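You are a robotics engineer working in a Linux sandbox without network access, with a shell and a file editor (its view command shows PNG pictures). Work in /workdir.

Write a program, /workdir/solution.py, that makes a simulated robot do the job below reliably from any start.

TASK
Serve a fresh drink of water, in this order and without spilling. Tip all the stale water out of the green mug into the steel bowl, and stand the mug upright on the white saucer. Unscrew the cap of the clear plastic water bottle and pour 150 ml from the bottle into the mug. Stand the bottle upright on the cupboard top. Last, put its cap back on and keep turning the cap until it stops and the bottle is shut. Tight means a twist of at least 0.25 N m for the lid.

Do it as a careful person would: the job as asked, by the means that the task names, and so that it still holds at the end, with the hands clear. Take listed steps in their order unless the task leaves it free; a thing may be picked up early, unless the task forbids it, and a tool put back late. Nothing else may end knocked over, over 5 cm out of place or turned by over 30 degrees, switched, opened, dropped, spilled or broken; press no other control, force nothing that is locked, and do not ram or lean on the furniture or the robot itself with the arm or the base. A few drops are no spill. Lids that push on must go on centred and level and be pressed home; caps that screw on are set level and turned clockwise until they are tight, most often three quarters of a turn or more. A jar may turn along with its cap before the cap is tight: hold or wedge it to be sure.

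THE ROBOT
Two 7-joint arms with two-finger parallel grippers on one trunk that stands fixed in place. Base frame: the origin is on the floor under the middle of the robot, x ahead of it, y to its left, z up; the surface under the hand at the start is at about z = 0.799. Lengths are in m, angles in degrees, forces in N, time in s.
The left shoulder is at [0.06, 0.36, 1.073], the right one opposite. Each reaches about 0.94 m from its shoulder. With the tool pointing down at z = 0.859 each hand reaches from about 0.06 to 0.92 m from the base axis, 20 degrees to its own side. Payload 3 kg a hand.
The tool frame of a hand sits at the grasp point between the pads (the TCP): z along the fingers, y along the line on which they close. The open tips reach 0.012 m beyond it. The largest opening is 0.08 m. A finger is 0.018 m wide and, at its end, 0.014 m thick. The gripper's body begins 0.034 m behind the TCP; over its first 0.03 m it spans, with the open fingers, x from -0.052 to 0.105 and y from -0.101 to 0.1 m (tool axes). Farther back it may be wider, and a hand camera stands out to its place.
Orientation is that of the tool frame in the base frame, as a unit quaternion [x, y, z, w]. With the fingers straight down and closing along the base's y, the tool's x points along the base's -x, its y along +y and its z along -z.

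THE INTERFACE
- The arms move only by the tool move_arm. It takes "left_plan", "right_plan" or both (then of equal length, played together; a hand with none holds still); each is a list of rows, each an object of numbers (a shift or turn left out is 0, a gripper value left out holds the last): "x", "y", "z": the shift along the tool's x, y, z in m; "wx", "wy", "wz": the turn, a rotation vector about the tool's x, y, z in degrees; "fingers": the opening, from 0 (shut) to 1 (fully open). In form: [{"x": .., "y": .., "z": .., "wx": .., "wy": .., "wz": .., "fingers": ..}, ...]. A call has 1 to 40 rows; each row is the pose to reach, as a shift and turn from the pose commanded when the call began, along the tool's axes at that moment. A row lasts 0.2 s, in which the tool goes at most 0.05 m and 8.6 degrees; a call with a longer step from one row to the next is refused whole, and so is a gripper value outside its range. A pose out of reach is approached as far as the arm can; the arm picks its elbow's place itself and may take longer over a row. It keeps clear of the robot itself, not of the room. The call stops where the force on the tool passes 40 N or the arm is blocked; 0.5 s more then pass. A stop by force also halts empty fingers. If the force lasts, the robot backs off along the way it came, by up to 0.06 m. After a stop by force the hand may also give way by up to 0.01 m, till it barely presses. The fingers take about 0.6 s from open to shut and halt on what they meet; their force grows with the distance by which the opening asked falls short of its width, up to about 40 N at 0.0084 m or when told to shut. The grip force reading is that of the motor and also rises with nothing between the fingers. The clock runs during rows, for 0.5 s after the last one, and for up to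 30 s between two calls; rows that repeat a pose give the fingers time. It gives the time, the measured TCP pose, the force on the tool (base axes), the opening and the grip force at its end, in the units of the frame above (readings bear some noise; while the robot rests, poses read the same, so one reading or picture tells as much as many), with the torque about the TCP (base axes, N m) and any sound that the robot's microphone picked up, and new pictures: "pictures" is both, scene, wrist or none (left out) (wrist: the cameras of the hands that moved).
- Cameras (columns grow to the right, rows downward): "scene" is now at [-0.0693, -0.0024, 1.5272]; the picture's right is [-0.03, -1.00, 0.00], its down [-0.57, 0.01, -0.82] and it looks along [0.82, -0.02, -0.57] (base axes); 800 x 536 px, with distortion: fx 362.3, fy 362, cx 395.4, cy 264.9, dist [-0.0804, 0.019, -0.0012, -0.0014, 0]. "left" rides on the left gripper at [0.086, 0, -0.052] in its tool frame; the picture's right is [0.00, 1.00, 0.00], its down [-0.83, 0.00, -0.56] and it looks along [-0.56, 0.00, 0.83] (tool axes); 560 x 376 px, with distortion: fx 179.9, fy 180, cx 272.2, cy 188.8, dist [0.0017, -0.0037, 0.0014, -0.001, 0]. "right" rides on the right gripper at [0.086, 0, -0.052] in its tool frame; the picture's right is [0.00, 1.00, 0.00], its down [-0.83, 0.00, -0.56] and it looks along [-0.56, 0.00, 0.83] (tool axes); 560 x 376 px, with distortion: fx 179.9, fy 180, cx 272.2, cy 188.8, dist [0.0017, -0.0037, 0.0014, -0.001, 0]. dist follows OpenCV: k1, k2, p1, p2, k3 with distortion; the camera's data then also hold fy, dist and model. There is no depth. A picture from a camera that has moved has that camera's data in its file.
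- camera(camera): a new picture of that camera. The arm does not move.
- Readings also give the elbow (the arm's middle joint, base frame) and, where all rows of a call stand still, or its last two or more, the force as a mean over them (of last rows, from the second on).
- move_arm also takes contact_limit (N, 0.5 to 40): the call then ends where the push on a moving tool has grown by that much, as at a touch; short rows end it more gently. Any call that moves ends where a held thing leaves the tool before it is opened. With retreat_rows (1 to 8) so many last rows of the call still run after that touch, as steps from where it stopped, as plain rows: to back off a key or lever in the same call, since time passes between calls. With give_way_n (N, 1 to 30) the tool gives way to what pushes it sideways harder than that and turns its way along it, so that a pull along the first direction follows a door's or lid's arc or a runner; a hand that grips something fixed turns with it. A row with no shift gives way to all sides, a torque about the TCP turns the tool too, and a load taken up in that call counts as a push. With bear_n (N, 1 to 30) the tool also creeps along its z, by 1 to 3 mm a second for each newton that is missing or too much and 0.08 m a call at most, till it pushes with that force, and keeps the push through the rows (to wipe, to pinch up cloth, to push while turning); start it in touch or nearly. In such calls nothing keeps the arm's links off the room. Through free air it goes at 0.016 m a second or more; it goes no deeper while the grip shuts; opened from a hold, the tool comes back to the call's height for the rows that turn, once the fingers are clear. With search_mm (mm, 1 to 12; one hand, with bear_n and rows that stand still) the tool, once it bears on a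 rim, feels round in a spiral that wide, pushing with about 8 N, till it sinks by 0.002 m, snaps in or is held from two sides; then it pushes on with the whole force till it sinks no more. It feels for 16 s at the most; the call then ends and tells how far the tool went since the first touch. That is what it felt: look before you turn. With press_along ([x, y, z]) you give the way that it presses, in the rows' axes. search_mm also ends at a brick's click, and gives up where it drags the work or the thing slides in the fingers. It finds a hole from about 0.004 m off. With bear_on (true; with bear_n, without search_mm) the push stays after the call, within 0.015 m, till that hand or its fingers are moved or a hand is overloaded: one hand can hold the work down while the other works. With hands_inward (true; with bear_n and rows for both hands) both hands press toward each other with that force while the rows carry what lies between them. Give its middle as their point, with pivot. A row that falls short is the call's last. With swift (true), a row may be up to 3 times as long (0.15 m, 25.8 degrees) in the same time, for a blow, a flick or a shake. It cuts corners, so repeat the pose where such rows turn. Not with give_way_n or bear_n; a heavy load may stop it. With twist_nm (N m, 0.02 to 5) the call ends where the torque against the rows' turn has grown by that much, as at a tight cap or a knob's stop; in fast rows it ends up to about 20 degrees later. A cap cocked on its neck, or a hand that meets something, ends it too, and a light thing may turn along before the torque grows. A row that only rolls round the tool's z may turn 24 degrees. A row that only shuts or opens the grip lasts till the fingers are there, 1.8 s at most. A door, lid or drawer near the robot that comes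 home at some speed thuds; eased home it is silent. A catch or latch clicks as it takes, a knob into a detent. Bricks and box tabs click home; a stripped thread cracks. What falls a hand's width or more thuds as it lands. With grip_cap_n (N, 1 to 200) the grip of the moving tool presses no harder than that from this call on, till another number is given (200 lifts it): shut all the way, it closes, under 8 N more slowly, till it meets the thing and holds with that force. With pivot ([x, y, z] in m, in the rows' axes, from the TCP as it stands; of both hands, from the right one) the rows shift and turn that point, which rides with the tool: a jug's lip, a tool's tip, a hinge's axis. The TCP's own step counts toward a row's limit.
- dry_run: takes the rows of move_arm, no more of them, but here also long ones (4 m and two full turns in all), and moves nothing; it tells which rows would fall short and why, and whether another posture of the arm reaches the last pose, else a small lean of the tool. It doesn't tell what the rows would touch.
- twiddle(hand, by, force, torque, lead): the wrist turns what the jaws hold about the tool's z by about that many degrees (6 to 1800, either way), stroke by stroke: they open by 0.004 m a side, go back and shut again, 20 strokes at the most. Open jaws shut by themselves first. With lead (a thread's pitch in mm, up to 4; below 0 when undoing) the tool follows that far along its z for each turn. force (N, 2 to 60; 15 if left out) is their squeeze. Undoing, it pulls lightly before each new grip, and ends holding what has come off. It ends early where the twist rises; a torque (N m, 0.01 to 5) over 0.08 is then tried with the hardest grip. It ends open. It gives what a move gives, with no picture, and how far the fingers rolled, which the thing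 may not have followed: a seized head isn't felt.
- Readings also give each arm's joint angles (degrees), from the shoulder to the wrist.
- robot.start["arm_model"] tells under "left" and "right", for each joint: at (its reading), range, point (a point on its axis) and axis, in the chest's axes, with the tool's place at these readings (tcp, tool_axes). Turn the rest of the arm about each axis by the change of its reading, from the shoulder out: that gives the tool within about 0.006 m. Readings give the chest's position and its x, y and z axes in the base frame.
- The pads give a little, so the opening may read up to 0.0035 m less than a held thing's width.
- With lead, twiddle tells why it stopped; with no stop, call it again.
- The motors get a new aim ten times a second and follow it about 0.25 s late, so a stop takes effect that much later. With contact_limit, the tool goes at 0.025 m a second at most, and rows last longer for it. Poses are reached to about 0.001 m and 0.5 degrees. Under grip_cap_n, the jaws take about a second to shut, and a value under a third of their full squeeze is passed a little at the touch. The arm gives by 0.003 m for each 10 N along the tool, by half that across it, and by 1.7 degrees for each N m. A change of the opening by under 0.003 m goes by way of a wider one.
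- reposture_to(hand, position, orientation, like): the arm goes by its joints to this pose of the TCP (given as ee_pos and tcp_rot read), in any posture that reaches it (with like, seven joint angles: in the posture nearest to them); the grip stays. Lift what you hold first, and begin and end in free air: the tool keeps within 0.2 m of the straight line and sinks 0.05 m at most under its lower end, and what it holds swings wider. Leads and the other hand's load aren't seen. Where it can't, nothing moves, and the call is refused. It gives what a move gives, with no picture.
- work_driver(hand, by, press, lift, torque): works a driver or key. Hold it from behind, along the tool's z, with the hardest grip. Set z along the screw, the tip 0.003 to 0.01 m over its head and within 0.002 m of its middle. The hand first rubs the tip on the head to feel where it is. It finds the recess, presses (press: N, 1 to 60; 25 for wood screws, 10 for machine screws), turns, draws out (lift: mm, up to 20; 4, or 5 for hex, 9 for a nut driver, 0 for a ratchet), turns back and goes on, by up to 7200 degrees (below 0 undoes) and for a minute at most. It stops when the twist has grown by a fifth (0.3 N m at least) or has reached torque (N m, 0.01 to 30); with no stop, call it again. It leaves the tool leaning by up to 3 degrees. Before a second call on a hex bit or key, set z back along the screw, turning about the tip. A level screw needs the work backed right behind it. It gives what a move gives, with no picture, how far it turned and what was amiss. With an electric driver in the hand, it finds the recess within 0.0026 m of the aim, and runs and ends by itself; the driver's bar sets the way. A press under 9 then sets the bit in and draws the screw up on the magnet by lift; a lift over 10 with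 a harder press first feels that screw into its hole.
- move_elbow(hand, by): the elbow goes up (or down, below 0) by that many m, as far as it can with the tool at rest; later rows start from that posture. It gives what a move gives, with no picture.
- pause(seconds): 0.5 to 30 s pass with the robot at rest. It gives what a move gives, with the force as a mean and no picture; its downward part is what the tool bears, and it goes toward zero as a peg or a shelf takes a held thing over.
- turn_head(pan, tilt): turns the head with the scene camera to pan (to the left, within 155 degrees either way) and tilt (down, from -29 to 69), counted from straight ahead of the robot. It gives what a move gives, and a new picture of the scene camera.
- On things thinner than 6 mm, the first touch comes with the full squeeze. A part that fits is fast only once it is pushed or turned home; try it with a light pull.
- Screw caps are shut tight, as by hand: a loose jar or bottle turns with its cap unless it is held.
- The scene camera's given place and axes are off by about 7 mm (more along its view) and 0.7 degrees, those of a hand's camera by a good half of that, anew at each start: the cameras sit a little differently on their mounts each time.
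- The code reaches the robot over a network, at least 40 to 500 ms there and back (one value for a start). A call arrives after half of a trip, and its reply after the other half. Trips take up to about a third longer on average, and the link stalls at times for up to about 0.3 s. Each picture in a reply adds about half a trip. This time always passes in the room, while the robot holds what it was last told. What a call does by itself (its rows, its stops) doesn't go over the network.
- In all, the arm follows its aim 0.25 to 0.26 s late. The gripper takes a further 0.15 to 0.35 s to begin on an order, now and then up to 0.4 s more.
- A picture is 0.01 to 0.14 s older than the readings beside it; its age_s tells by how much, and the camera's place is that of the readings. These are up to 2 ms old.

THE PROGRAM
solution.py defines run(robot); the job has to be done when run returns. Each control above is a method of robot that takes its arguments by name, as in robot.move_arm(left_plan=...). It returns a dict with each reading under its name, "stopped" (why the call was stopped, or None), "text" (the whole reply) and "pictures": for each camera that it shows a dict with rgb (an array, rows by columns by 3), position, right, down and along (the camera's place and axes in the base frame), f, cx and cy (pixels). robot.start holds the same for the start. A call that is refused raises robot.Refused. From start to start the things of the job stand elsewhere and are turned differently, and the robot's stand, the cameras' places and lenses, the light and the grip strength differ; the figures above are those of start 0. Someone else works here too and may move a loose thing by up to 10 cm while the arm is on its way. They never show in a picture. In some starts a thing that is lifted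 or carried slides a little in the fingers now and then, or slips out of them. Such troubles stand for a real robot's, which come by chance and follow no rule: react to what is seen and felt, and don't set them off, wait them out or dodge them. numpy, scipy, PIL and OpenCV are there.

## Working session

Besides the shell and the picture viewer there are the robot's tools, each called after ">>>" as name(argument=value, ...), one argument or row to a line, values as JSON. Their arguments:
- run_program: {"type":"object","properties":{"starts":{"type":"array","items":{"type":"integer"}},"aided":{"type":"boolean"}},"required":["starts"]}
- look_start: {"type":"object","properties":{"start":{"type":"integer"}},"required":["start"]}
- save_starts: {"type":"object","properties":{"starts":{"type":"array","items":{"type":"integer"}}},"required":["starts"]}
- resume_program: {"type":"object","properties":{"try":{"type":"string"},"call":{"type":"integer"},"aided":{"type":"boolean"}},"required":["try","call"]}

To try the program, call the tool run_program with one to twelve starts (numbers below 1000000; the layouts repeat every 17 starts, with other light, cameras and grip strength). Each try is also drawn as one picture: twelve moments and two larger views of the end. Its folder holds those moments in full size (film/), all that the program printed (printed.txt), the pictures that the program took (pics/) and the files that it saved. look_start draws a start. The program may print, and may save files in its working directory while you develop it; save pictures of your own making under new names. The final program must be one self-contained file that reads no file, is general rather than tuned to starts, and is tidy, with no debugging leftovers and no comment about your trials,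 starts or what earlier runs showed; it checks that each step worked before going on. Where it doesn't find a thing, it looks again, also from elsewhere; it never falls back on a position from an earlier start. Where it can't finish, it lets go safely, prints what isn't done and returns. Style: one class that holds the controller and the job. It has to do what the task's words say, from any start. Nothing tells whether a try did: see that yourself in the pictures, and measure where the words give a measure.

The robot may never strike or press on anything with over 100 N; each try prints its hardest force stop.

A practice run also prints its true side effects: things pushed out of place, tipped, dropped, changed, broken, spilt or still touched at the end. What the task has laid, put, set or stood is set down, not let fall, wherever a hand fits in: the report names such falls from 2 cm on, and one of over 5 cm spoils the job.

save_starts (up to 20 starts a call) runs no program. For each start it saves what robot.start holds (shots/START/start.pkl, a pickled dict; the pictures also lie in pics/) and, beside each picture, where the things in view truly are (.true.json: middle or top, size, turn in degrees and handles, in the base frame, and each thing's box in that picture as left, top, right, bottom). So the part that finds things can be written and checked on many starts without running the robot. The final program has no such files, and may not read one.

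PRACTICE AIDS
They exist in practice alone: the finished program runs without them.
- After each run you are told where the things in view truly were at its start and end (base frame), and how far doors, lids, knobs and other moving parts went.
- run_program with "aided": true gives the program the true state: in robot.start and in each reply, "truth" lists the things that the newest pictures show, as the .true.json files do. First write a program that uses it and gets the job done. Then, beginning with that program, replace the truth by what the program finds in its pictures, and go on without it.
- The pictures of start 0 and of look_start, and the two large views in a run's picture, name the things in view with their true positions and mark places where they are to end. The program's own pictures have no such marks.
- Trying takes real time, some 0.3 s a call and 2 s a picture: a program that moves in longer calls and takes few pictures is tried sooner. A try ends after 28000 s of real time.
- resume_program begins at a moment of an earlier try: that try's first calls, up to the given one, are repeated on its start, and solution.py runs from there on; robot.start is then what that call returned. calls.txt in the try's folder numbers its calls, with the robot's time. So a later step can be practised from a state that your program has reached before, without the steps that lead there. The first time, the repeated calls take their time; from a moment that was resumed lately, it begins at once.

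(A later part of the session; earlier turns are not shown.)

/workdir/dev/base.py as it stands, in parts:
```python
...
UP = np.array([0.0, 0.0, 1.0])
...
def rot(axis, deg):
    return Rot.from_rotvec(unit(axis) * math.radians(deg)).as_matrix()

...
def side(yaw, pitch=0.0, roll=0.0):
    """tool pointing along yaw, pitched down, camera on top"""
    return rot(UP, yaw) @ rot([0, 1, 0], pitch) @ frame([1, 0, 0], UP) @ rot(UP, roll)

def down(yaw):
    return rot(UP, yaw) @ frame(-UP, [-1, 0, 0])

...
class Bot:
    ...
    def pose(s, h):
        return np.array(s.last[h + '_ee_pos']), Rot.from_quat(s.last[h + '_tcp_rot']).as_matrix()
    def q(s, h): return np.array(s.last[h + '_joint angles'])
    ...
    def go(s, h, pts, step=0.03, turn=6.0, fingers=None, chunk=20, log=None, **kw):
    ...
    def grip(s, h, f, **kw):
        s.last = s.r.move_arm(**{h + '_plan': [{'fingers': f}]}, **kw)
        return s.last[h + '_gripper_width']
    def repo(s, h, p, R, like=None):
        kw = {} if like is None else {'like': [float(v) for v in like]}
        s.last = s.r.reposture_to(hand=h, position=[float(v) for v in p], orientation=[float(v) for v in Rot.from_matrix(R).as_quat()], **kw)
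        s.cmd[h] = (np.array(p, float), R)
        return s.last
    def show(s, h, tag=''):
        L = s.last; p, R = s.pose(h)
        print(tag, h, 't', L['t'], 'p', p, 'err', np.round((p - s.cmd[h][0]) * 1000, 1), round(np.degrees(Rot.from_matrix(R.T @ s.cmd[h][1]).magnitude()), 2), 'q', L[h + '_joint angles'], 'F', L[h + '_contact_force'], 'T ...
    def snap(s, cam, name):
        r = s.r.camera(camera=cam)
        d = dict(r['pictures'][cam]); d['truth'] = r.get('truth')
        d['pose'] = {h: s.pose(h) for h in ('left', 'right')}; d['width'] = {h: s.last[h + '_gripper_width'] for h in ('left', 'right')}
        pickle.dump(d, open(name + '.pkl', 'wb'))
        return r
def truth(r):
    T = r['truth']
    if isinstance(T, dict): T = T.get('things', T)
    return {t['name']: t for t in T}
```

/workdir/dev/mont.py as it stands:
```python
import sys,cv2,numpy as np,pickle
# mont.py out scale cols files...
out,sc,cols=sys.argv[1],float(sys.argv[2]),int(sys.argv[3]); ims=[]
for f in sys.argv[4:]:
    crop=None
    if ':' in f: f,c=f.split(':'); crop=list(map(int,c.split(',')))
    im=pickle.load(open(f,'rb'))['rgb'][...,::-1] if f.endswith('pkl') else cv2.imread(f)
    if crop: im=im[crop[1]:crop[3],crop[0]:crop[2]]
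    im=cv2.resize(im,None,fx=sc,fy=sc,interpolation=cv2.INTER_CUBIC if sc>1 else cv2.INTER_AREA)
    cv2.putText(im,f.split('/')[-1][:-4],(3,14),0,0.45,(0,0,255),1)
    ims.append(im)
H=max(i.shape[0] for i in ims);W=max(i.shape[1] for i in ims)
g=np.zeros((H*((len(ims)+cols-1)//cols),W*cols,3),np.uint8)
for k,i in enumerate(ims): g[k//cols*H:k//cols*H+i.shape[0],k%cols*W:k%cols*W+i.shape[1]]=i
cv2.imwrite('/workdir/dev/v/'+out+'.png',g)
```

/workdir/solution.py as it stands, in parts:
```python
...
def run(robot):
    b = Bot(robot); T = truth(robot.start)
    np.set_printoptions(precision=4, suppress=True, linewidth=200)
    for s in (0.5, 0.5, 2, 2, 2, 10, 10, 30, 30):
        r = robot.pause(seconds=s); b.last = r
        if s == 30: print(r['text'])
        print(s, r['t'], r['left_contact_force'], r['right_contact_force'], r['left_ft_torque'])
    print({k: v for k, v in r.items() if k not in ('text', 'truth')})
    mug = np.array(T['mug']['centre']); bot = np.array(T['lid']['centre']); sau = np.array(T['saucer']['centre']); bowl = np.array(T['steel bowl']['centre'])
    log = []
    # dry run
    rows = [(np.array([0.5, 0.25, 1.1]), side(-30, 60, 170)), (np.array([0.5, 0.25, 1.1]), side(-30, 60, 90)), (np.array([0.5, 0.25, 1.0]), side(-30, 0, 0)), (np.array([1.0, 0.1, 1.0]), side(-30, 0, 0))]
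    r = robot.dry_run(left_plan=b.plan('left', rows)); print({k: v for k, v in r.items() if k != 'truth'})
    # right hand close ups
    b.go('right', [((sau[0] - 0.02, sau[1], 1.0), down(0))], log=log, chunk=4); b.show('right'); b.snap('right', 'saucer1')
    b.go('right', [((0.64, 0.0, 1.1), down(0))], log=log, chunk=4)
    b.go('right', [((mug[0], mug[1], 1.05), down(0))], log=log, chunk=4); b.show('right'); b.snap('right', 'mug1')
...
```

View /workdir/dev/v/a.png

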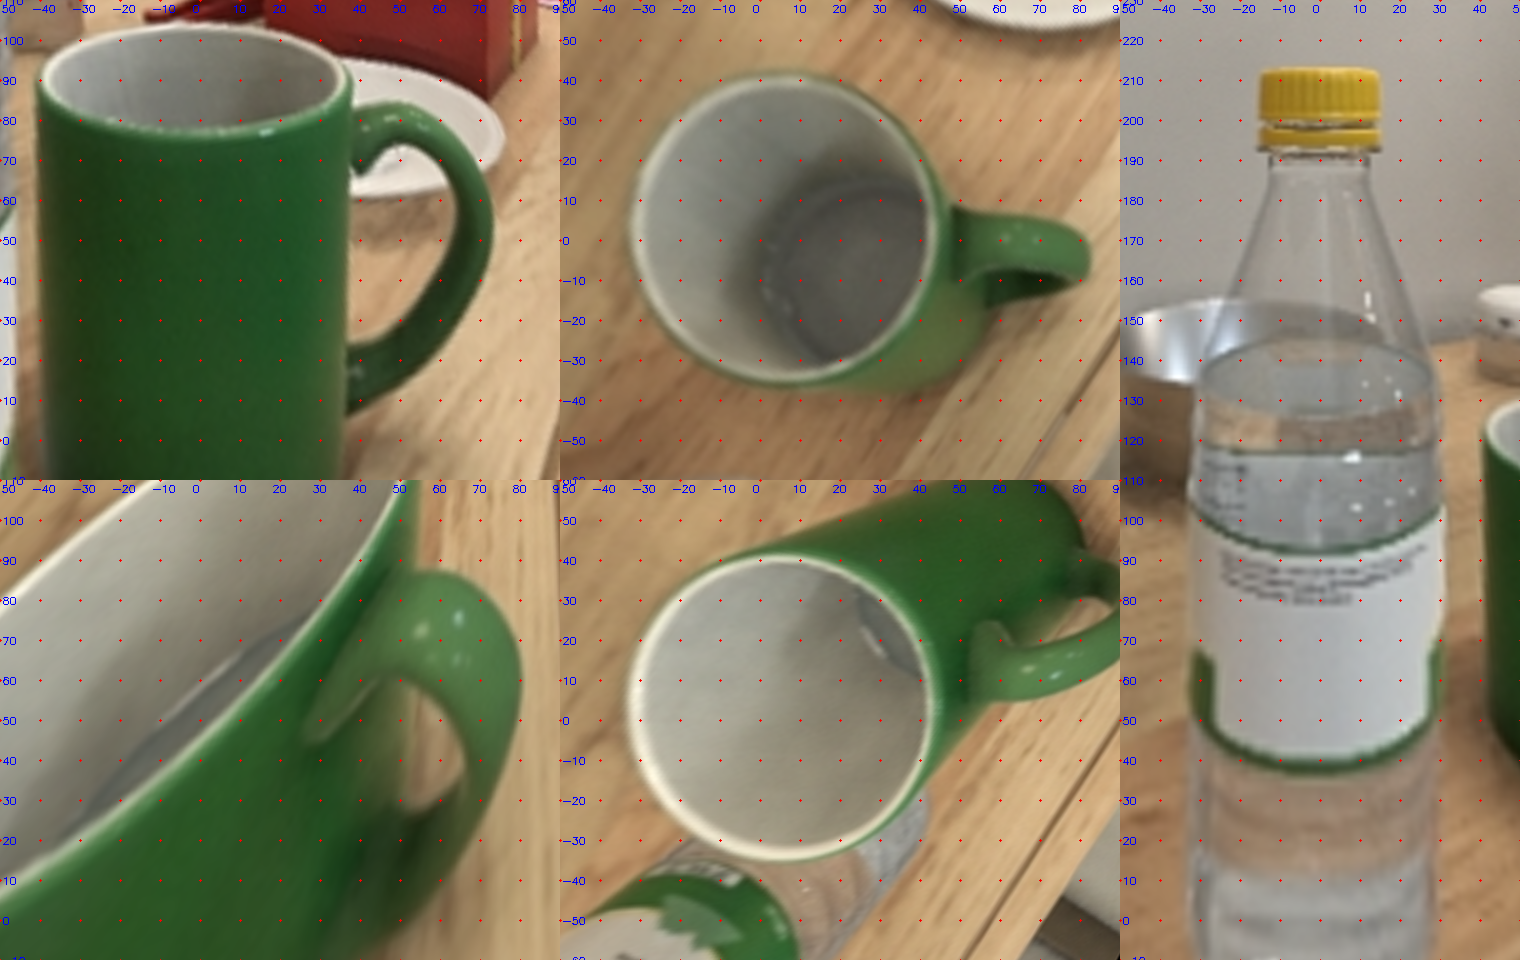

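```bash
cd /workdir/dev && cat >> base.py <<'EOF'
def weigh(b, h, s, tag=''):
    b.last = b.r.pause(seconds=s)
    print('  weigh', tag, b.last['t'], b.last[h + '_mean force'], 'T', b.last[h + '_ft_torque'], 'w', b.last[h + '_gripper_width'], b.last[h + '_grip_force'], b.last.get('sound', ''))
    return b.last[h + '_mean force'][2]
def tru(b, names, cam='scene', name='x'):
    r = b.snap(cam, name); T = truth(r)
    for n in names: print('  TRUE', name, {k: v for k, v in T.get(n, {}).items() if k not in ('box', 'size')})
    return T
def mug_axis(T):
    y = math.radians(T['mug']['yaw']); h = np.array([math.cos(y), math.sin(y), 0])
    o = np.array(T['mug']['centre']) - 0.019 * h; o[2] = T['mug']['foot_top_z'][0]
    return o, h, T['mug']['yaw']
EOF
cat > e2.py <<'EOF'
def pour_mug(b, h, T, o, yaw0, sign, lipz=0.93):
    # o: mug base centre at present; yaw0: approach yaw
    p, R = b.cmd[h]
    bowl = np.array(T['steel bowl']['centre'])
    a = side(yaw0)[:, 2]; d = -sign * np.cross(UP, a)
    lip = o + 0.095 * UP + 0.038 * d
    rel = p - lip
    dy = 8 - yaw0
    def at(t, z): 
        Q = rot(UP, dy) @ rot(a, sign * t)
        return (np.array([bowl[0], bowl[1], z]) - 0.02 * rot(UP, dy) @ (a + d) + Q @ rel, Q @ R)
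    b.go(h, [(p + 0.09 * UP, R), at(0, 1.0)], step=0.015, turn=3); b.show(h, 'over bowl')
    for t in (30, 50, 60, 70, 80, 90, 100, 115):
        b.go(h, [at(t, max(lipz, 1.0 - t * 0.001))], step=0.01, turn=3); weigh(b, h, 3, t); print(b.q(h))
        if t in (70, 115): tru(b, ['mug'], 'scene', 'pour%d' % t); b.snap(h, 'pourw%d' % t)
    b.go(h, [at(t, max(lipz, 1.0 - t * 0.001)) for t in (90, 60, 30, 0)], step=0.02, turn=8)
    weigh(b, h, 10, 'empty'); tru(b, ['mug'], h, 'empty')

def run(robot):
    b = Bot(robot); T = truth(robot.start)
    np.set_printoptions(precision=4, suppress=True, linewidth=200)
    o, hd, yaw = mug_axis(T)
    likeR = [30, 10, -10, 150, -140, 80, 20]
    if yaw == 166:
        R = side(yaw - 180, 0); p = o + 0.053 * hd + 0.076 * UP
        b.repo('right', p - 0.1 * R[:, 2] + 0.12 * UP, R, likeR); b.show('right', 'repo')
        b.go('right', [(p - 0.06 * R[:, 2], R)], fingers=0.6); b.snap('right', 'pre')
        b.go('right', [(p, R)], step=0.01); b.show('right', 'at')
        b.grip('right', 0); b.show('right', 'gripped'); tru(b, ['mug'], 'right', 'gripped')
        b.go('right', [(p + 0.03 * UP, R)], step=0.005); weigh(b, 'right', 10, 'full'); tru(b, ['mug'], 'right', 'lifted')
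        pour_mug(b, 'right', T, o + 0.03 * UP, yaw - 180, -1)
        s = np.array(T['saucer']['centre']); s[2] = 0.8
        b.go('right', [(p - o + s + 0.09 * UP, R), (p - o + s + 0.025 * UP, R)]); 
        b.go('right', [(p - o + s - 0.005 * UP, R)], step=0.002, contact_limit=3); b.show('right', 'down')
        b.grip('right', 0.6); b.go('right', [(b.cmd['right'][0] - 0.06 * R[:, 2], R)]); tru(b, ['mug'], 'right', 'placed')
    elif yaw == 14:
        R = side(0, 0); p = o - 0.007 * R[:, 2] + 0.06 * UP
        b.repo('right', p - 0.1 * R[:, 2] + 0.14 * UP, R, likeR); b.show('right', 'repo')
        b.go('right', [(p - 0.06 * R[:, 2], R)]); b.snap('right', 'pre'); b.show('right', 'pre')
        b.go('right', [(p, R)], step=0.005, contact_limit=3); b.show('right', 'at');  tru(b, ['mug'], 'right', 'at')
        b.grip('right', 0); b.show('right', 'gripped'); tru(b, ['mug'], 'right', 'gripped')
        b.go('right', [(p + 0.03 * UP, R)], step=0.005); weigh(b, 'right', 10, 'full'); tru(b, ['mug'], 'right', 'lifted')
        pour_mug(b, 'right', T, o + 0.03 * UP, 0, -1, 0.95)
        b.go('right', [(p + 0.09 * UP, R), (p + 0.015 * UP, R)]); 
        b.go('right', [(p - 0.005 * UP, R)], step=0.002, contact_limit=3); b.show('right', 'down')
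        b.grip('right', 1); b.go('right', [(b.cmd['right'][0] - 0.06 * R[:, 2], R)]); tru(b, ['mug'], 'right', 'placed')
    else:
        R = down(0); p = o + np.array([0, 0.037, 0.075])
        b.go('right', [(p + 0.1 * UP, R)], fingers=0.45); b.go('right', [(p, R)], step=0.01); b.grip('right', 0); b.show('right', 'gripped'); tru(b, ['mug'], 'right', 'gripped')
        b.go('right', [(p + 0.03 * UP, R)], step=0.005); weigh(b, 'right', 10, 'full'); tru(b, ['mug'], 'right', 'lifted')
        s = np.array(T['saucer']['centre']); s[2] = 0.8
        b.go('right', [(p - o + s + 0.04 * UP, R), (p - o + s + 0.02 * UP, R)], step=0.015)
        b.go('right', [(p - o + s - 0.005 * UP, R)], step=0.002, contact_limit=3); b.show('right', 'down')
        b.grip('right', 0.45); b.go('right', [(b.cmd['right'][0] + 0.2 * UP, R)]); tru(b, ['mug'], 'right', 'placed')
        bo = np.array(T['lid']['centre']); bo[2] = 0.8
        R = side(-35); p = bo + 0.075 * UP
        b.repo('left', p - 0.13 * R[:, 2] + 0.1 * UP, R, [-45, 40, 40, 135, 130, 65, -10])
        b.go('left', [(p - 0.07 * R[:, 2], R)]); b.go('left', [(p, R)], step=0.01); b.grip('left', 0); b.show('left', 'gripped')
        b.go('left', [(p + 0.02 * UP, R)], step=0.005); weigh(b, 'left', 10, 'bottle'); tru(b, ['water bottle'], 'left', 'blifted')
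        s = np.array([0.64, 0.08, 0.8]); p = s + 0.075 * UP; R = side(-45)
        b.go('left', [(p + 0.02 * UP, R), (p + 0.01 * UP, R)]); b.go('left', [(p - 0.005 * UP, R)], step=0.002, contact_limit=3); b.show('left', 'down')
        T2 = tru(b, ['water bottle', 'lid'], 'scene', 'bdown'); c = np.array(T2['lid']['centre'])
        Rr = down(45)
        b.go('right', [(c + 0.1 * UP, Rr)], fingers=0.6); b.go('right', [(c + 0.03 * UP, Rr)]); b.snap('right', 'overcap')
        b.go('right', [(c + 0.005 * UP, Rr)], step=0.005); b.grip('right', 0); b.show('right', 'cap'); b.snap('right', 'oncap')
        for k in range(2):
            r = robot.twiddle(hand='right', by=-720, force=40, lead=-3, torque=2); b.last = r; print(r['text']); b.cmd['right'] = b.pose('right')
            tru(b, ['water bottle', 'lid'], 'right', 'tw%d' % k)
            if r['right_grip_force'] > 5: break
        p2, R2 = b.cmd['right']
        b.go('right', [(p2 + 0.03 * UP, R2)], step=0.003); b.show('right', 'capup'); tru(b, ['water bottle', 'lid'], 'right', 'capup'); b.snap('scene', 'capups')
EOF
cat base.py e2.py > ../solution.py
```

```text
(no output)
```

>>> run_program(
  starts=[4,11,1],
  aided=true,
)

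```text
start 4: the program ran to its end; ended at 88 s after 38 calls; force stops 0; side effects: none; picture: runs/003_start4/film.png
truly, at the start (base frame, m): mug middle [0.692, -0.017, 0.847], turned 166.0 degrees; steel bowl middle [0.876, -0.078, 0.835], turned -85.0 degrees; saucer middle [0.691, -0.158, 0.81], turned -90.0 degrees; water bottle middle [0.659, 0.187, 0.906], turned -72.0 degrees; cupboard top top [0.791, -0.15, 0.8], turned -90.0 degrees; lid middle [0.659, 0.187, 1.01], turned -73.0 degrees; kettle lid middle [0.832, 0.295, 1.015], turned to -0.0 degrees (shut 0.0, open 82.0); kettle switch middle [0.734, 0.242, 0.838], turned to 0.0 degrees (shut 0.0, open 14.0); box lid middle [0.711, -0.32, 0.897], turned -90.0 degrees; kettle middle [0.831, 0.267, 0.914], turned -90.0 degrees
truly, at the end (base frame, m): mug middle [0.667, -0.153, 0.854], turned 166.0 degrees; steel bowl middle [0.876, -0.078, 0.835], turned -85.0 degrees; saucer middle [0.691, -0.158, 0.81], turned -90.0 degrees; water bottle middle [0.659, 0.187, 0.906], turned -72.0 degrees; cupboard top top [0.791, -0.15, 0.8], turned -90.0 degrees; box lid middle [0.711, -0.32, 0.897], turned -90.0 degrees; lid middle [0.659, 0.187, 1.01], turned -73.0 degrees; gift box middle [0.711, -0.32, 0.848], turned -90.0 degrees; tongs middle [0.845, -0.345, 0.815], turned -90.0 degrees; dial middle [0.921, -0.21, 0.848], turned to 0.0 degrees (shut 0.0, open 355.0); kitchen timer middle [0.921, -0.21, 0.817], turned -90.0 degrees; kettle lid middle [0.832, 0.295, 1.015], turned to -0.0 degrees (shut 0.0, open 82.0); kettle switch middle [0.734, 0.242, 0.838], turned to 0.0 degrees (shut 0.0, open 14.0); kettle middle [0.831, 0.267, 0.914], turned -90.0 degrees
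truly, parts that move: kettle lid turns from 0 (shut) to 82 (open) degrees: -0 at the start, -0 to -0 on the way, -0 at the end; kettle switch turns from 0 (shut) to 14 (open) degrees: 0 at the start, 0 to 0 on the way, 0 at the end; dial turns from 0 (shut) to 355 (open) degrees: 0 at the start, 0 to 0 on the way, 0 at the end
[0.8, 0.899], 'handles': [[0.647, -0.006, 0.859]]}
  weigh full 20.9 [-0.01, 0.01, -3.72] T [0.03, 0.13, -0.01] w 0.0141 45.0 
  TRUE lifted {'name': 'mug', 'centre': [0.687, -0.015, 0.87], 'yaw': 166.0, 'tilt': 23, 'foot_top_z': [0.804, 0.937], 'handles': [[0.642, -0.004, 0.899]]}
over bowl right t 25.8 p [ 0.813  -0.1459  0.9807] err [ 1.2 -0.3 -0.3] 0.29 q [40.8, 38.5, -26.5, 99.7, -163.6, 43.0, 4.1] F [-0.3, 0.5, -3.9] T [-0.03, 0.09, -0.02] w 0.0141 44.7
  weigh 30 31.9 [0.18, 0.04, -3.68] T [0.04, 0.17, 0.0] w 0.0141 44.8 
[  46.9   41.5  -33.8   99.8 -163.1   42.7  -20.5]
  weigh 50 37.5 [0.04, -0.02, -3.82] T [0.11, 0.18, -0.01] w 0.0141 44.6 
[  51.3   44.6  -38.8   99.2 -162.    42.4  -36.8]
  weigh 60 42.6 [-0.07, -0.06, -3.45] T [0.08, 0.19, -0.01] w 0.0137 45.3 
[  54.5   46.9  -42.3   98.7 -160.7   41.4  -44.3]
  weigh 70 47.6 [-0.05, 0.05, -3.39] T [0.15, 0.11, 0.01] w 0.0137 45.5 
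[  56.8   49.2  -44.8   98.1 -159.3   40.9  -52.6]
  TRUE pour70 {'name': 'mug', 'centre': [0.844, -0.167, 0.946], 'yaw': 166.0, 'tilt': 72, 'foot_top_z': [0.887, 1.006], 'handles': [[0.795, -0.147, 0.956]]}
  weigh 80 52.7 [-0.08, 0.03, -3.16] T [0.15, 0.14, 0.0] w 0.0137 45.0 
[  59.5   50.5  -47.8   97.8 -158.8   39.4  -60.7]
  weigh 90 57.6 [0.08, -0.15, -2.82] T [0.11, 0.13, -0.03] w 0.0137 45.3 
[  62.2   52.4  -50.8   97.2 -157.1   37.9  -69.1]
  weigh 100 62.5 [0.01, 0.04, -2.83] T [0.14, 0.12, -0.01] w 0.0137 45.1 
[  64.6   54.5  -53.8   96.2 -156.4   35.9  -76.9]
  weigh 115 67.6 [0.0, 0.06, -2.82] T [0.12, 0.13, -0.03] w 0.0137 44.9 
[  68.9   59.4  -59.    95.1 -154.5   33.4  -87.4]
  TRUE pour115 {'name': 'mug', 'centre': [0.839, -0.138, 0.987], 'yaw': 167.0, 'tilt': 113, 'foot_top_z': [0.923, 1.051], 'handles': [[0.79, -0.118, 0.975]]}
  weigh empty 82.2 [0.03, -0.08, -2.86] T [-0.01, 0.11, 0.02] w 0.0137 44.8 
  TRUE empty {'name': 'mug', 'centre': [0.84, -0.142, 0.945], 'yaw': -172.0, 'tilt': 24, 'foot_top_z': [0.878, 1.012], 'handles': [[0.794, -0.148, 0.974]]}
STOP stopped in row 2 (right hand): the force on the tool changed by as much as was asked; the commanded pose now lies on the row's line, as far along as the tool got
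down right t 85.6 p [ 0.6411 -0.1457  0.907 ] err [0. 0. 0.] 0.0 q [56.9, 31.1, -24.1, 128.3, -125.4, 67.4, -10.6] F [0.7, -1.0, -0.3] T [0.03, -0.01, -0.01] w 0.0137 45.6
  TRUE placed {'name': 'mug', 'centre': [0.667, -0.153, 0.854], 'yaw': 166.0, 'tilt': 0, 'foot_top_z': [0.806, 0.901], 'handles': [[0.615, -0.14, 0.862]]}

start 11: the program ran to its end; ended at 94 s after 40 calls; force stops 0; side effects: none; picture: runs/003_start11/film.png
truly, at the start (base frame, m): mug middle [0.627, 0.046, 0.847], turned 14.0 degrees; steel bowl middle [0.879, 0.02, 0.835], turned -176.0 degrees; saucer middle [0.691, -0.108, 0.81], turned -90.0 degrees; water bottle middle [0.641, 0.29, 0.906], turned 92.0 degrees; cupboard top top [0.791, -0.1, 0.8], turned -90.0 degrees; lid middle [0.641, 0.29, 1.01], turned 92.0 degrees; kettle lid middle [0.832, 0.344, 1.015], turned to -0.0 degrees (shut 0.0, open 82.0); box lid middle [0.711, -0.27, 0.897], turned -90.0 degrees; kettle switch middle [0.735, 0.292, 0.838], turned to 0.0 degrees (shut 0.0, open 14.0); gift box middle [0.711, -0.27, 0.848], turned -90.0 degrees; kettle middle [0.831, 0.316, 0.914], turned -90.0 degrees
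truly, at the end (base frame, m): mug middle [0.628, 0.045, 0.847], turned 15.0 degrees; steel bowl middle [0.875, 0.022, 0.835], turned -167.0 degrees; saucer middle [0.691, -0.108, 0.81], turned -90.0 degrees; water bottle middle [0.641, 0.29, 0.906], turned 92.0 degrees; cupboard top top [0.791, -0.1, 0.8], turned -90.0 degrees; lid middle [0.641, 0.29, 1.01], turned 92.0 degrees; kettle switch middle [0.735, 0.292, 0.838], turned to 0.0 degrees (shut 0.0, open 14.0); kettle lid middle [0.832, 0.344, 1.015], turned to -0.0 degrees (shut 0.0, open 82.0); gift box middle [0.711, -0.27, 0.848], turned -90.0 degrees; box lid middle [0.711, -0.27, 0.897], turned -90.0 degrees; kettle middle [0.831, 0.316, 0.914], turned -90.0 degrees; kettle base middle [0.831, 0.348, 0.811], turned -90.0 degrees; dial middle [0.921, -0.16, 0.848], turned to 0.0 degrees (shut 0.0, open 355.0); kitchen timer middle [0.921, -0.16, 0.817], turned -90.0 degrees; left cupboard door middle [0.565, 0.199, 0.441], turned to 0.0 degrees (shut 0.0, open 108.0)
truly, parts that move: kettle lid turns from 0 (shut) to 82 (open) degrees: -0 at the start, -0 to -0 on the way, -0 at the end; kettle switch turns from 0 (shut) to 14 (open) degrees: 0 at the start, 0 to 0 on the way, 0 at the end; dial turns from 0 (shut) to 355 (open) degrees: 0 at the start, 0 to 0 on the way, 0 at the end; left cupboard door turns from 0 (shut) to 108 (open) degrees: 0 at the start, 0 to 0 on the way, 0 at the end
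lt': 0, 'foot_top_z': [0.8, 0.895], 'handles': [[0.679, 0.059, 0.855]]}
  weigh full 22.9 [-0.08, 0.01, -3.68] T [0.02, 0.08, 0.01] w 0.0783 50.7 
  TRUE lifted {'name': 'mug', 'centre': [0.627, 0.047, 0.878], 'yaw': 14.0, 'tilt': 0, 'foot_top_z': [0.83, 0.925], 'handles': [[0.679, 0.06, 0.886]]}
over bowl right t 29.1 p [ 0.8607 -0.0412  0.967 ] err [ 0.4 -0.   2. ] 0.15 q [31.6, 51.1, -11.3, 75.2, -151.8, 36.6, -14.1] F [-1.0, -0.2, -2.8] T [-0.01, 0.05, 0.04] w 0.0783 51.1
  weigh 30 35.2 [0.16, 0.03, -3.78] T [0.03, 0.07, -0.02] w 0.0783 50.6 
[  36.8   52.8  -19.7   75.3 -151.9   35.2  -37.4]
  weigh 50 40.8 [0.04, -0.55, -0.55] T [0.13, 0.26, 0.0] w 0.0783 50.7 
[  40.7   54.3  -25.3   75.  -150.    33.8  -53.9]
  weigh 60 45.7 [-0.02, -0.09, -3.65] T [0.06, 0.03, 0.02] w 0.0783 50.7 
[  43.    54.4  -28.5   74.9 -149.1   32.5  -63.1]
  weigh 70 50.6 [-0.03, -0.02, -3.62] T [0.03, 0.06, 0.03] w 0.0783 50.9 
[  45.    54.8  -31.6   74.2 -148.1   31.   -71.8]
  TRUE pour70 {'name': 'mug', 'centre': [0.889, -0.055, 0.966], 'yaw': 13.0, 'tilt': 70, 'foot_top_z': [0.901, 1.032], 'handles': [[0.939, -0.036, 0.957]]}
  weigh 80 55.8 [0.0, -0.12, -3.32] T [0.02, 0.04, -0.02] w 0.0783 50.6 
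[  47.    55.5  -34.6   73.3 -147.    29.1  -80.5]
  weigh 90 60.7 [0.08, 0.07, -2.9] T [0.01, 0.06, -0.03] w 0.0779 50.6 
[  49.5   56.3  -37.9   72.9 -144.4   27.9  -90. ]
  weigh 100 65.6 [-0.06, -0.11, -2.91] T [0.05, 0.07, 0.02] w 0.0779 49.7 
[  51.3   57.5  -41.    71.6 -143.1   25.6  -98.9]
  weigh 115 71.0 [0.12, -0.05, -3.02] T [0.03, 0.02, -0.01] w 0.0779 50.8 
[  54.3   60.   -45.9   69.7 -139.6   23.  -113.2]
  TRUE pour115 {'name': 'mug', 'centre': [0.885, -0.029, 1.0], 'yaw': 2.0, 'tilt': 115, 'foot_top_z': [0.933, 1.067], 'handles': [[0.936, -0.02, 0.984]]}
  weigh empty 85.5 [0.0, -0.04, -2.83] T [0.0, 0.04, -0.03] w 0.0779 49.8 
  TRUE empty {'name': 'mug', 'centre': [0.886, -0.034, 0.952], 'yaw': 22.0, 'tilt': 0, 'foot_top_z': [0.904, 1.0], 'handles': [[0.936, -0.013, 0.96]]}
STOP stopped in row 10 (right hand): the force on the tool changed by as much as was asked; the commanded pose now lies on the row's line, as far along as the tool got
down right t 91.4 p [0.6019 0.0412 0.8596] err [0. 0. 0.] 0.0 q [52.2, 40.8, -4.3, 114.8, -127.5, 72.3, -17.5] F [-0.4, -0.2, -0.8] T [0.05, 0.01, -0.01] w 0.0779 50.4
  TRUE placed {'name': 'mug', 'centre': [0.628, 0.045, 0.847], 'yaw': 15.0, 'tilt': 0, 'foot_top_z': [0.8, 0.895], 'handles': [[0.679, 0.059, 0.855]]}

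start 1: the program ran to its end; ended at 87 s after 33 calls; force stops 0; side effects: water is still touched; water/cap is still touched; picture: runs/003_start1/film.png
truly, at the start (base frame, m): mug middle [0.626, 0.003, 0.847], turned -112.0 degrees; steel bowl middle [0.915, -0.042, 0.835], turned -34.0 degrees; saucer middle [0.691, -0.158, 0.81], turned -90.0 degrees; water bottle middle [0.626, 0.26, 0.906], turned -2.0 degrees; cupboard top top [0.791, -0.15, 0.8], turned -90.0 degrees; lid middle [0.626, 0.26, 1.01], turned -2.0 degrees; kettle lid middle [0.832, 0.295, 1.015], turned to -0.0 degrees (shut 0.0, open 82.0); box lid middle [0.711, -0.32, 0.897], turned -90.0 degrees; kettle switch middle [0.734, 0.242, 0.838], turned to 0.0 degrees (shut 0.0, open 14.0); gift box middle [0.711, -0.32, 0.848], turned -90.0 degrees; kettle middle [0.831, 0.267, 0.914], turned -90.0 degrees
truly, at the end (base frame, m): mug middle [0.685, -0.172, 0.854], turned -113.0 degrees; steel bowl middle [0.915, -0.042, 0.835], turned -34.0 degrees; saucer middle [0.691, -0.158, 0.81], turned -90.0 degrees; water bottle middle [0.637, 0.08, 0.907], turned -11.0 degrees; cupboard top top [0.791, -0.15, 0.8], turned -90.0 degrees; lid middle [0.637, 0.079, 1.048], turned 9.0 degrees; kettle switch middle [0.734, 0.242, 0.838], turned to 0.0 degrees (shut 0.0, open 14.0); kettle middle [0.831, 0.267, 0.914], turned -90.0 degrees; kettle lid middle [0.832, 0.295, 1.015], turned to -0.0 degrees (shut 0.0, open 82.0); kettle base middle [0.831, 0.298, 0.811], turned -90.0 degrees; box lid middle [0.711, -0.32, 0.897], turned -90.0 degrees; dial middle [0.921, -0.21, 0.848], turned to 0.0 degrees (shut 0.0, open 355.0); gift box middle [0.711, -0.32, 0.848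], turned -90.0 degrees; kitchen timer middle [0.921, -0.21, 0.817], turned -90.0 degrees
truly, parts that move: kettle lid turns from 0 (shut) to 82 (open) degrees: -0 at the start, -0 to -0 on the way, -0 at the end; kettle switch turns from 0 (shut) to 14 (open) degrees: 0 at the start, 0 to 0 on the way, 0 at the end; dial turns from 0 (shut) to 355 (open) degrees: 0 at the start, 0 to 0 on the way, 0 at the end; left cupboard door turns from 0 (shut) to 108 (open) degrees: 0 at the start, 0 to 0 on the way, 0 at the end
43.3, 79.0, 8.5] F [-1.1, -1.0, 0.0] T [-0.03, 0.02, -0.03] w 0.06 40.6
  weigh bottle 50.1 [-0.11, 0.06, -4.24] T [0.0, 0.03, 0.01] w 0.06 40.9 
  TRUE blifted {'name': 'water bottle', 'centre': [0.625, 0.259, 0.911], 'yaw': -1.0, 'tilt': 1, 'foot_top_z': [0.804, 1.018]}
STOP stopped in row 2 (left hand): the force on the tool changed by as much as was asked; the commanded pose now lies on the row's line, as far along as the tool got
down left t 53.4 p [0.6382 0.0797 0.8908] err [0. 0. 0.] 0.0 q [10.7, 30.5, 7.9, 128.5, 150.6, 69.8, 6.5] F [0.1, 0.8, -0.2] T [-0.03, -0.17, -0.01] w 0.06 40.2
  TRUE bdown {'name': 'water bottle', 'centre': [0.638, 0.081, 0.907], 'yaw': -11.0, 'tilt': 0, 'foot_top_z': [0.8, 1.013]}
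  TRUE bdown {'name': 'lid', 'centre': [0.638, 0.081, 1.01], 'yaw': -11.0, 'tilt': 0, 'foot_top_z': [1.004, 1.017]}
cap right t 60.6 p [0.6385 0.0812 1.0175] err [0.5 0.2 2.5] 0.03 q [25.8, 36.6, 16.2, 74.8, -10.1, 70.0, -2.6] F [-0.3, -0.1, 0.2] T [0.02, 0.0, -0.01] w 0.0305 40.7
t: 83.9
left_ee_pos: [0.6379, 0.0802, 0.8913]
left_tcp_rot: [0.652, -0.272, 0.655, 0.269]
left_contact_force: [0.4, 0.2, -4.1]
left_ft_torque: [-0.02, 0.04, -0.04]
left_gripper_width: 0.06
left_grip_force: 40.0
left_joint angles: [10.7, 30.3, 7.9, 128.5, 150.6, 69.4, 6.5]
left_elbow: [0.2835, 0.3073, 1.3039]
right_ee_pos: [0.6384, 0.0797, 1.0255]
right_tcp_rot: [0.843, 0.538, 0.0, -0.001]
right_contact_force: [-0.5, -0.7, 0.0]
right_ft_torque: [-0.01, -0.01, 0.01]
right_gripper_width: 0.0305
right_grip_force: 40.7
right_joint angles: [7.1, 43.5, 45.2, 73.3, -30.3, 75.2, -193.3]
right_elbow: [0.3072, -0.272, 1.2622]
chest position: [0.0001, 0.0001, 1.0729]
chest axes: [[1.0, 0.0, -0.0001], [0.0, 1.0, 0.0], [0.0001, 0.0, 1.0]]
head pan, tilt: [3.9, 31.6]
fingers rolled: -380.0
strokes: 3
stopped: it has come off its thread and is still held
  TRUE tw0 {'name': 'water bottle', 'centre': [0.637, 0.081, 0.907], 'yaw': -11.0, 'tilt': 0, 'foot_top_z': [0.8, 1.013]}
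  TRUE tw0 {'name': 'lid', 'centre': [0.638, 0.08, 1.018], 'yaw': 9.0, 'tilt': 0, 'foot_top_z': [1.011, 1.025]}
capup right t 86.8 p [0.6374 0.0787 1.0558] err [-1.  -1.   0.3] 0.0 q [7.5, 42.3, 45.8, 70.7, -29.4, 78.7, -194.0] F [0.2, -0.4, -1.0] T [0.0, 0.01, -0.05] w 0.0305 40.8
  TRUE capup {'name': 'water bottle', 'centre': [0.637, 0.08, 0.907], 'yaw': -11.0, 'tilt': 0, 'foot_top_z': [0.8, 1.013]}
  TRUE capup {'name': 'lid', 'centre': [0.637, 0.079, 1.048], 'yaw': 9.0, 'tilt': 0, 'foot_top_z': [1.042, 1.055]}
```

```bash
ls /workdir/runs
```

```text
002_start0
003_start1
003_start11
003_start4
```

```bash
cd /workdir/runs; head -7 003_start4/printed.txt | cut -c1-250; echo; head -8 003_start11/printed.txt| cut -c1-250; echo;  head -10 003_start1/printed.txt| cut -c1-250; ls -l --time-style=full-iso 003*/film.png; python3 ../dev/mont.py a 0.95 3 003_start4/{gripped,lifted,pourw70}.pkl 003_start11/{pre,at,pourw70}.pkl 003_start1/{gripped,blifted,overcap,oncap,tw0,capup}.pkl
```

```text
repo right t 3.4 p [0.5617 0.0161 0.9952] err [-0.3  0.7 -0.8] 0.19 q [57.6, 21.2, -5.3, 124.1, -108.7, 75.3, -32.0] F [-0.1, 0.1, -0.3] T [0.0, 0.0, 0.0] w 0.0799 0.0
at right t 7.0 p [ 0.6585 -0.009   0.8763] err [-0.5 -0.2  0.3] 0.19 q [52.3, 42.9, -10.2, 108.1, -115.4, 69.8, -22.9] F [0.0, -0.8, -0.8] T [0.03, 0.0, 0.0] w 0.0479 0.0
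gripped right t 8.2 p [ 0.658  -0.0088  0.8765] err [-1.  -0.   0.5] 0.14 q [52.3, 42.9, -10.1, 108.1, -115.3, 69.9, -23.0] F [-1.9, 0.0, -0.4] T [-0.05, -0.03, -0.04] w 0.0142 44.9
  TRUE gripped {'name': 'mug', 'centre': [0.699, -0.019, 0.849], 'yaw': 166.0, 'tilt': 2, 'foot_top_z': [0.8, 0.899], 'handles': [[0.647, -0.006, 0.859]]}
  weigh full 20.9 [-0.01, 0.01, -3.72] T [0.03, 0.13, -0.01] w 0.0141 45.0 
  TRUE lifted {'name': 'mug', 'centre': [0.687, -0.015, 0.87], 'yaw': 166.0, 'tilt': 23, 'foot_top_z': [0.804, 0.937], 'handles': [[0.642, -0.004, 0.899]]}
over bowl right t 25.8 p [ 0.813  -0.1459  0.9807] err [ 1.2 -0.3 -0.3] 0.29 q [40.8, 38.5, -26.5, 99.7, -163.6, 43.0, 4.1] F [-0.3, 0.5, -3.9] T [-0.03, 0.09, -0.02] w 0.0141 44.7

repo right t 3.6 p [0.5019 0.0417 1.    ] err [0.3 0.3 0. ] 0.18 q [55.7, 14.0, 1.2, 134.0, -119.1, 73.2, -27.8] F [-0.2, -0.7, 0.3] T [0.0, -0.02, -0.01] w 0.0801 0.0
pre right t 5.2 p [0.5406 0.0421 0.8602] err [-1.   0.7  0.2] 0.16 q [57.0, 37.0, -2.9, 122.7, -123.2, 77.0, -15.7] F [-0.2, -0.8, 0.1] T [0.01, 0.05, -0.02] w 0.0801 0.1
at right t 8.4 p [0.6012 0.041  0.8596] err [-0.4 -0.4 -0.4] 0.14 q [53.2, 40.7, -5.3, 114.9, -127.4, 71.7, -16.9] F [-0.1, 0.2, 0.0] T [0.0, 0.0, 0.01] w 0.0801 0.0
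  TRUE at {'name': 'mug', 'centre': [0.627, 0.046, 0.847], 'yaw': 14.0, 'tilt': 0, 'foot_top_z': [0.8, 0.895], 'handles': [[0.679, 0.059, 0.855]]}
gripped right t 10.2 p [0.6012 0.0412 0.8596] err [-0.4 -0.2 -0.4] 0.14 q [53.2, 40.8, -5.3, 114.9, -127.4, 71.7, -17.0] F [-0.1, 0.6, 0.3] T [-0.01, 0.01, 0.0] w 0.0783 50.6
  TRUE gripped {'name': 'mug', 'centre': [0.627, 0.046, 0.847], 'yaw': 14.0, 'tilt': 0, 'foot_top_z': [0.8, 0.895], 'handles': [[0.679, 0.059, 0.855]]}
  weigh full 22.9 [-0.08, 0.01, -3.68] T [0.02, 0.08, 0.01] w 0.0783 50.7 
  TRUE lifted {'name': 'mug', 'centre': [0.627, 0.047, 0.878], 'yaw': 14.0, 'tilt': 0, 'foot_top_z': [0.83, 0.925], 'handles': [[0.679, 0.06, 0.886]]}

gripped right t 6.5 p [0.6332 0.0572 0.8756] err [ 0.1 -0.4  0.6] 0.49 q [29.4, 41.4, 8.3, 87.2, -7.4, 52.2, 40.3] F [-0.5, -1.5, 1.1] T [-0.28, -0.03, 0.01] w 0.0058 40.8
  TRUE gripped {'name': 'mug', 'centre': [0.626, 0.004, 0.848], 'yaw': -112.0, 'tilt': 1, 'foot_top_z': [0.799, 0.896], 'handles': [[0.606, -0.045, 0.855]]}
  weigh full 19.1 [0.02, 0.01, -3.73] T [0.16, -0.01, 0.03] w 0.0057 41.1 
  TRUE lifted {'name': 'mug', 'centre': [0.627, 0.004, 0.876], 'yaw': -112.0, 'tilt': 2, 'foot_top_z': [0.826, 0.925], 'handles': [[0.607, -0.046, 0.882]]}
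STOP stopped in row 8 (right hand): the force on the tool changed by as much as was asked; the commanded pose now lies on the row's line, as far along as the tool got
down right t 25.0 p [ 0.6919 -0.1215  0.8832] err [0. 0. 0.] 0.0 q [15.5, 34.8, 5.9, 97.4, -4.6, 48.1, 23.5] F [0.0, -0.4, -3.0] T [0.08, -0.03, 0.01] w 0.0057 41.4
  TRUE placed {'name': 'mug', 'centre': [0.685, -0.172, 0.854], 'yaw': -113.0, 'tilt': 0, 'foot_top_z': [0.806, 0.901], 'handles': [[0.664, -0.222, 0.862]]}
gripped left t 37.1 p [0.6264 0.2601 0.8753] err [0.4 0.1 0.3] 0.13 q [-0.5, 27.2, -0.7, 139.0, 143.3, 79.0, 8.5] F [-1.1, -1.0, 0.0] T [-0.03, 0.02, -0.03] w 0.06 40.6
  weigh bottle 50.1 [-0.11, 0.06, -4.24] T [0.0, 0.03, 0.01] w 0.06 40.9 
  TRUE blifted {'name': 'water bottle', 'centre': [0.625, 0.259, 0.911], 'yaw': -1.0, 'tilt': 1, 'foot_top_z': [0.804, 1.018]}
-rw-r--r-- 1 agent agent 1443252 1970-01-01 00:00:00.000000000 +0000 003_start1/film.png
-rw-r--r-- 1 agent agent 1450148 1970-01-01 00:00:00.000000000 +0000 003_start11/film.png
-rw-r--r-- 1 agent agent 1418782 1970-01-01 00:00:00.000000000 +0000 003_start4/film.png
```

View /workdir/dev/v/a.png

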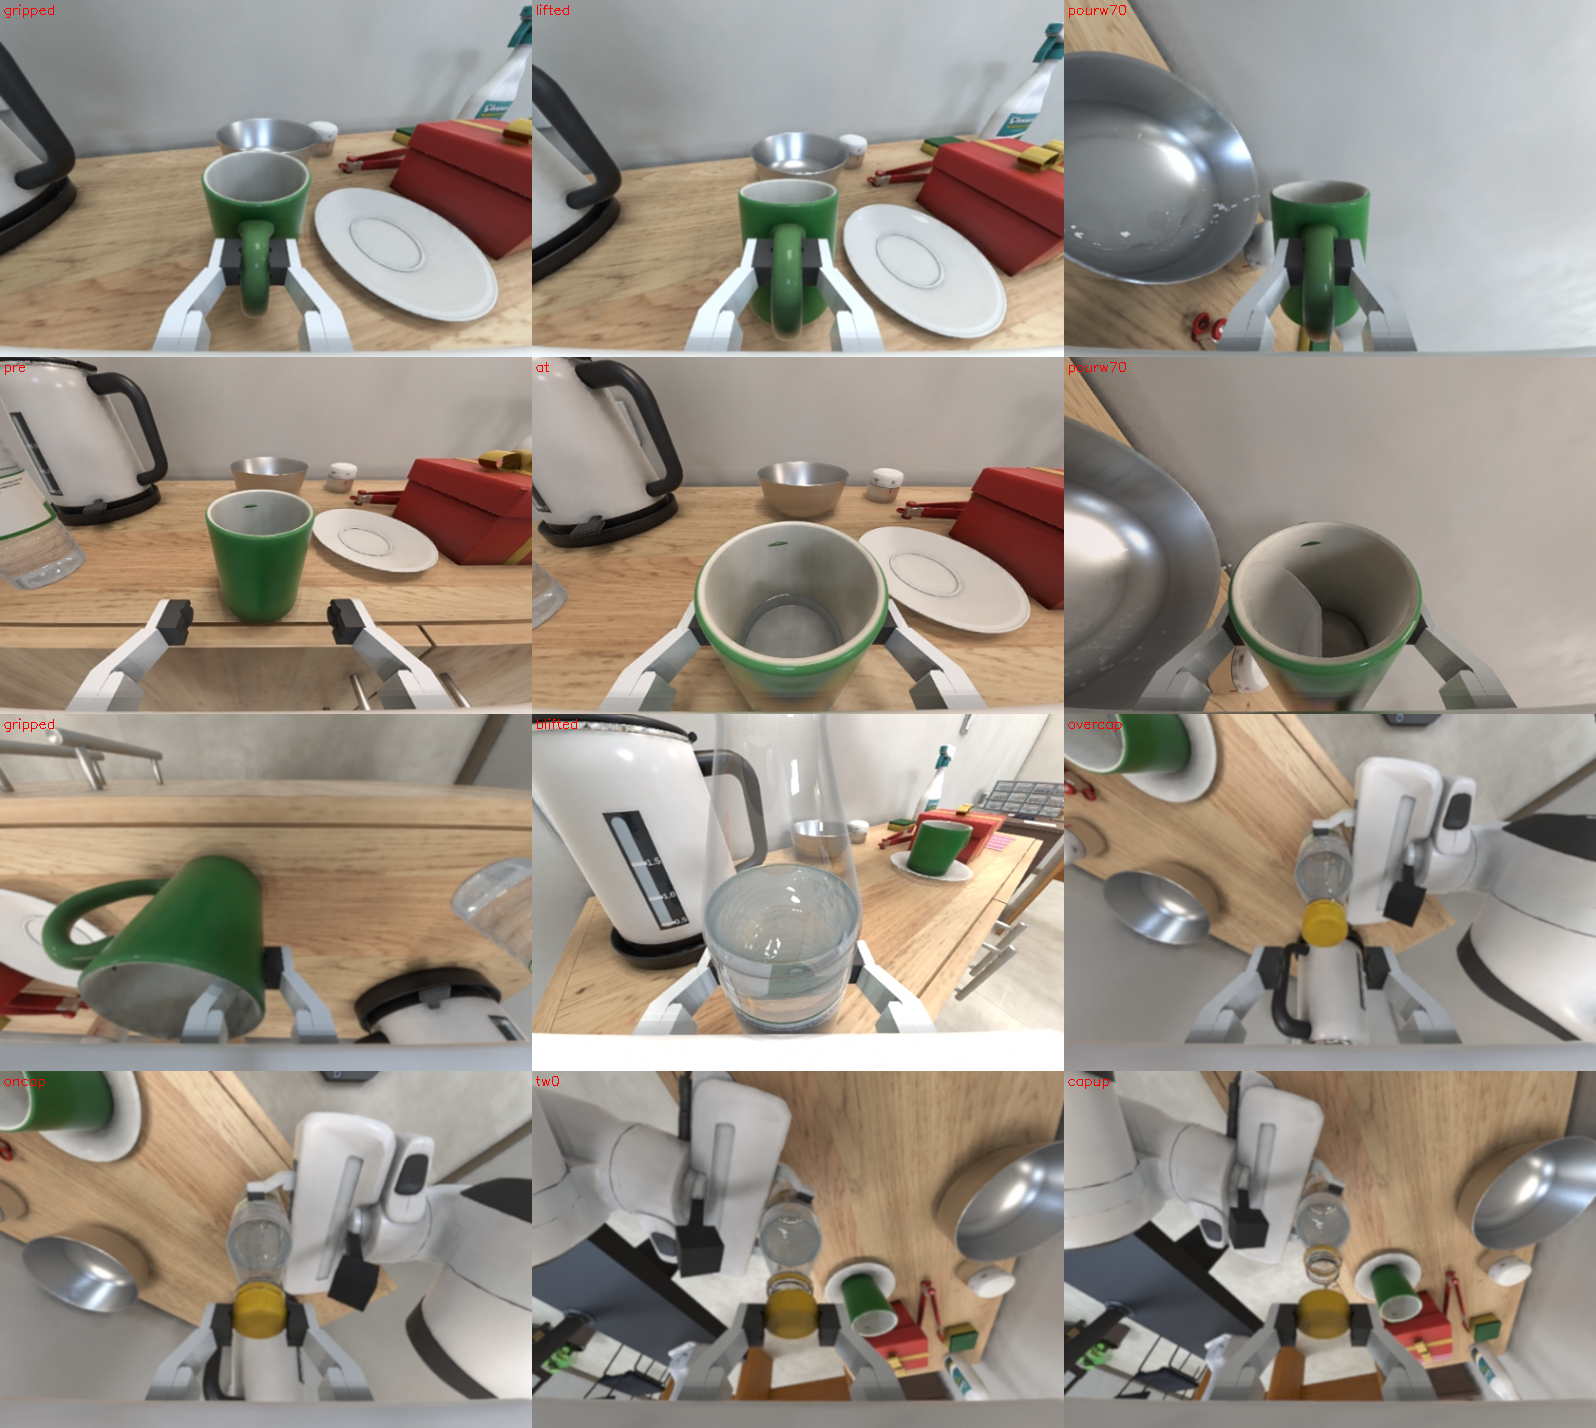

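```bash
cd /workdir/dev
cat > e3.py <<'EOF'
def run(robot):
    robot.start = robot.pause(seconds=0.5)
    b = Bot(robot)
    np.set_printoptions(precision=4, suppress=True, linewidth=200)
    T = tru(b, ['mug', 'water bottle'], 'scene', 's0')
    o, hd, yaw = mug_axis(T)
    capP, capR = b.cmd['right']
    b.go('right', [(capP + 0.08 * UP, capR)])
    b.go('right', [((0.62, -0.2, 1.14), down(90))], turn=8); b.show('right')
    Rv = down(90) 
    b.go('right', [((o[0], o[1] - 0.08, 1.12), Rv)], turn=8); b.show('right'); b.snap('right', 'v0')
    p0, R0 = b.cmd['left']; base = np.array([0.637, 0.08, 0.8])
    b.go('left', [(p0 + 0.03 * UP, R0)], step=0.005); w0 = weigh(b, 'left', 20, 'full'); T = tru(b, ['water bottle'], 'left', 'lifted')
    gh = b.cmd['left'][0][2] - T['water bottle']['foot_top_z'][0]; print('grip height', gh)
    yawp = -75; a = side(yawp)[:, 2]; d = np.cross(UP, a)
    def at(t, z):
        R = side(yawp, 0, -t); lip = np.array([o[0], o[1], z]) - 0.012 * d
        return lip - (0.213 - gh) * R[:, 0] + 0.011 * R[:, 1], R
    b.go('left', [((0.53, 0.05, 0.92), R0), at(20, 1.12), at(40, 1.03), at(55, 0.97)], step=0.015, turn=3); b.show('left')
    for t in (60, 64, 68, 72, 75, 78, 80, 82):
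        b.go('left', [at(t, 0.945 if t > 60 else 0.955)], step=0.005, turn=1)
        if t in (72, 78): tru(b, ['water bottle'], 'right', 'p%d' % t)
        w = weigh(b, 'left', 5, t); print('ml', (w - w0) / 9.81e-3, b.q('left'))
        if (w - w0) / 9.81e-3 > 135: break
    for k in range(2): print('ml', (weigh(b, 'left', 8, t) - w0) / 9.81e-3)
    tru(b, ['water bottle'], 'scene', 'pend'); b.snap('left', 'pendl')
    b.go('left', [at(55, 0.97), at(40, 1.03), at(20, 1.12), ((0.53, 0.05, 0.92), R0), (p0 + 0.03 * UP, R0)], step=0.02, turn=4)
    print('ml', (weigh(b, 'left', 20, 'after') - w0) / 9.81e-3); b.snap('right', 'v1'); b.snap('left', 'l1')
    b.go('left', [(p0 - 0.005 * UP, R0)], step=0.004, contact_limit=3); b.show('left', 'down')
    b.grip('left', 1); b.go('left', [((p0[0], p0[1], 0.87), R0)]); b.grip('left', 0); b.show('left', 'regrip')
    T = tru(b, ['water bottle', 'lid'], 'scene', 's1'); c = np.array(T['water bottle']['centre']); c[2] = 1.06
    b.go('right', [((0.62, -0.1, 1.14), down(90)), (c + 0.05 * UP, down(135)), (c, down(135))], turn=8); b.show('right'); tru(b, ['lid'], 'right', 'over')
    b.go('right', [(c - 0.025 * UP, down(135))]); tru(b, ['lid'], 'right', 'over2')
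    b.go('right', [(c - 0.05 * UP, down(135))], step=0.002, contact_limit=4); b.show('right', 'touch'); tru(b, ['lid'], 'right', 'touch')
    for k in range(2):
        r = robot.twiddle(hand='right', by=720, force=30, lead=3, torque=0.5); b.last = r; print(r['text'][-300:]); b.cmd['right'] = b.pose('right'); b.show('right'); b.show('left')
        tru(b, ['water bottle', 'lid'], 'right', 'tw%d' % k)
    b.grip('right', 0)
    for k in range(2):
        p, R = b.cmd['right']
        b.go('right', [(p, R @ rot(UP, 25))], turn=1.5, twist_nm=0.45); b.show('right', 'twist'); b.show('left'); tru(b, ['water bottle', 'lid'], 'right', 'tw')
EOF
cat base.py e3.py > ../solution.py; tail -3 ../runs/003_start1/calls.txt
```

```text
31 86.8 s move_arm
32 86.9 s camera
33 87.0 s camera
```

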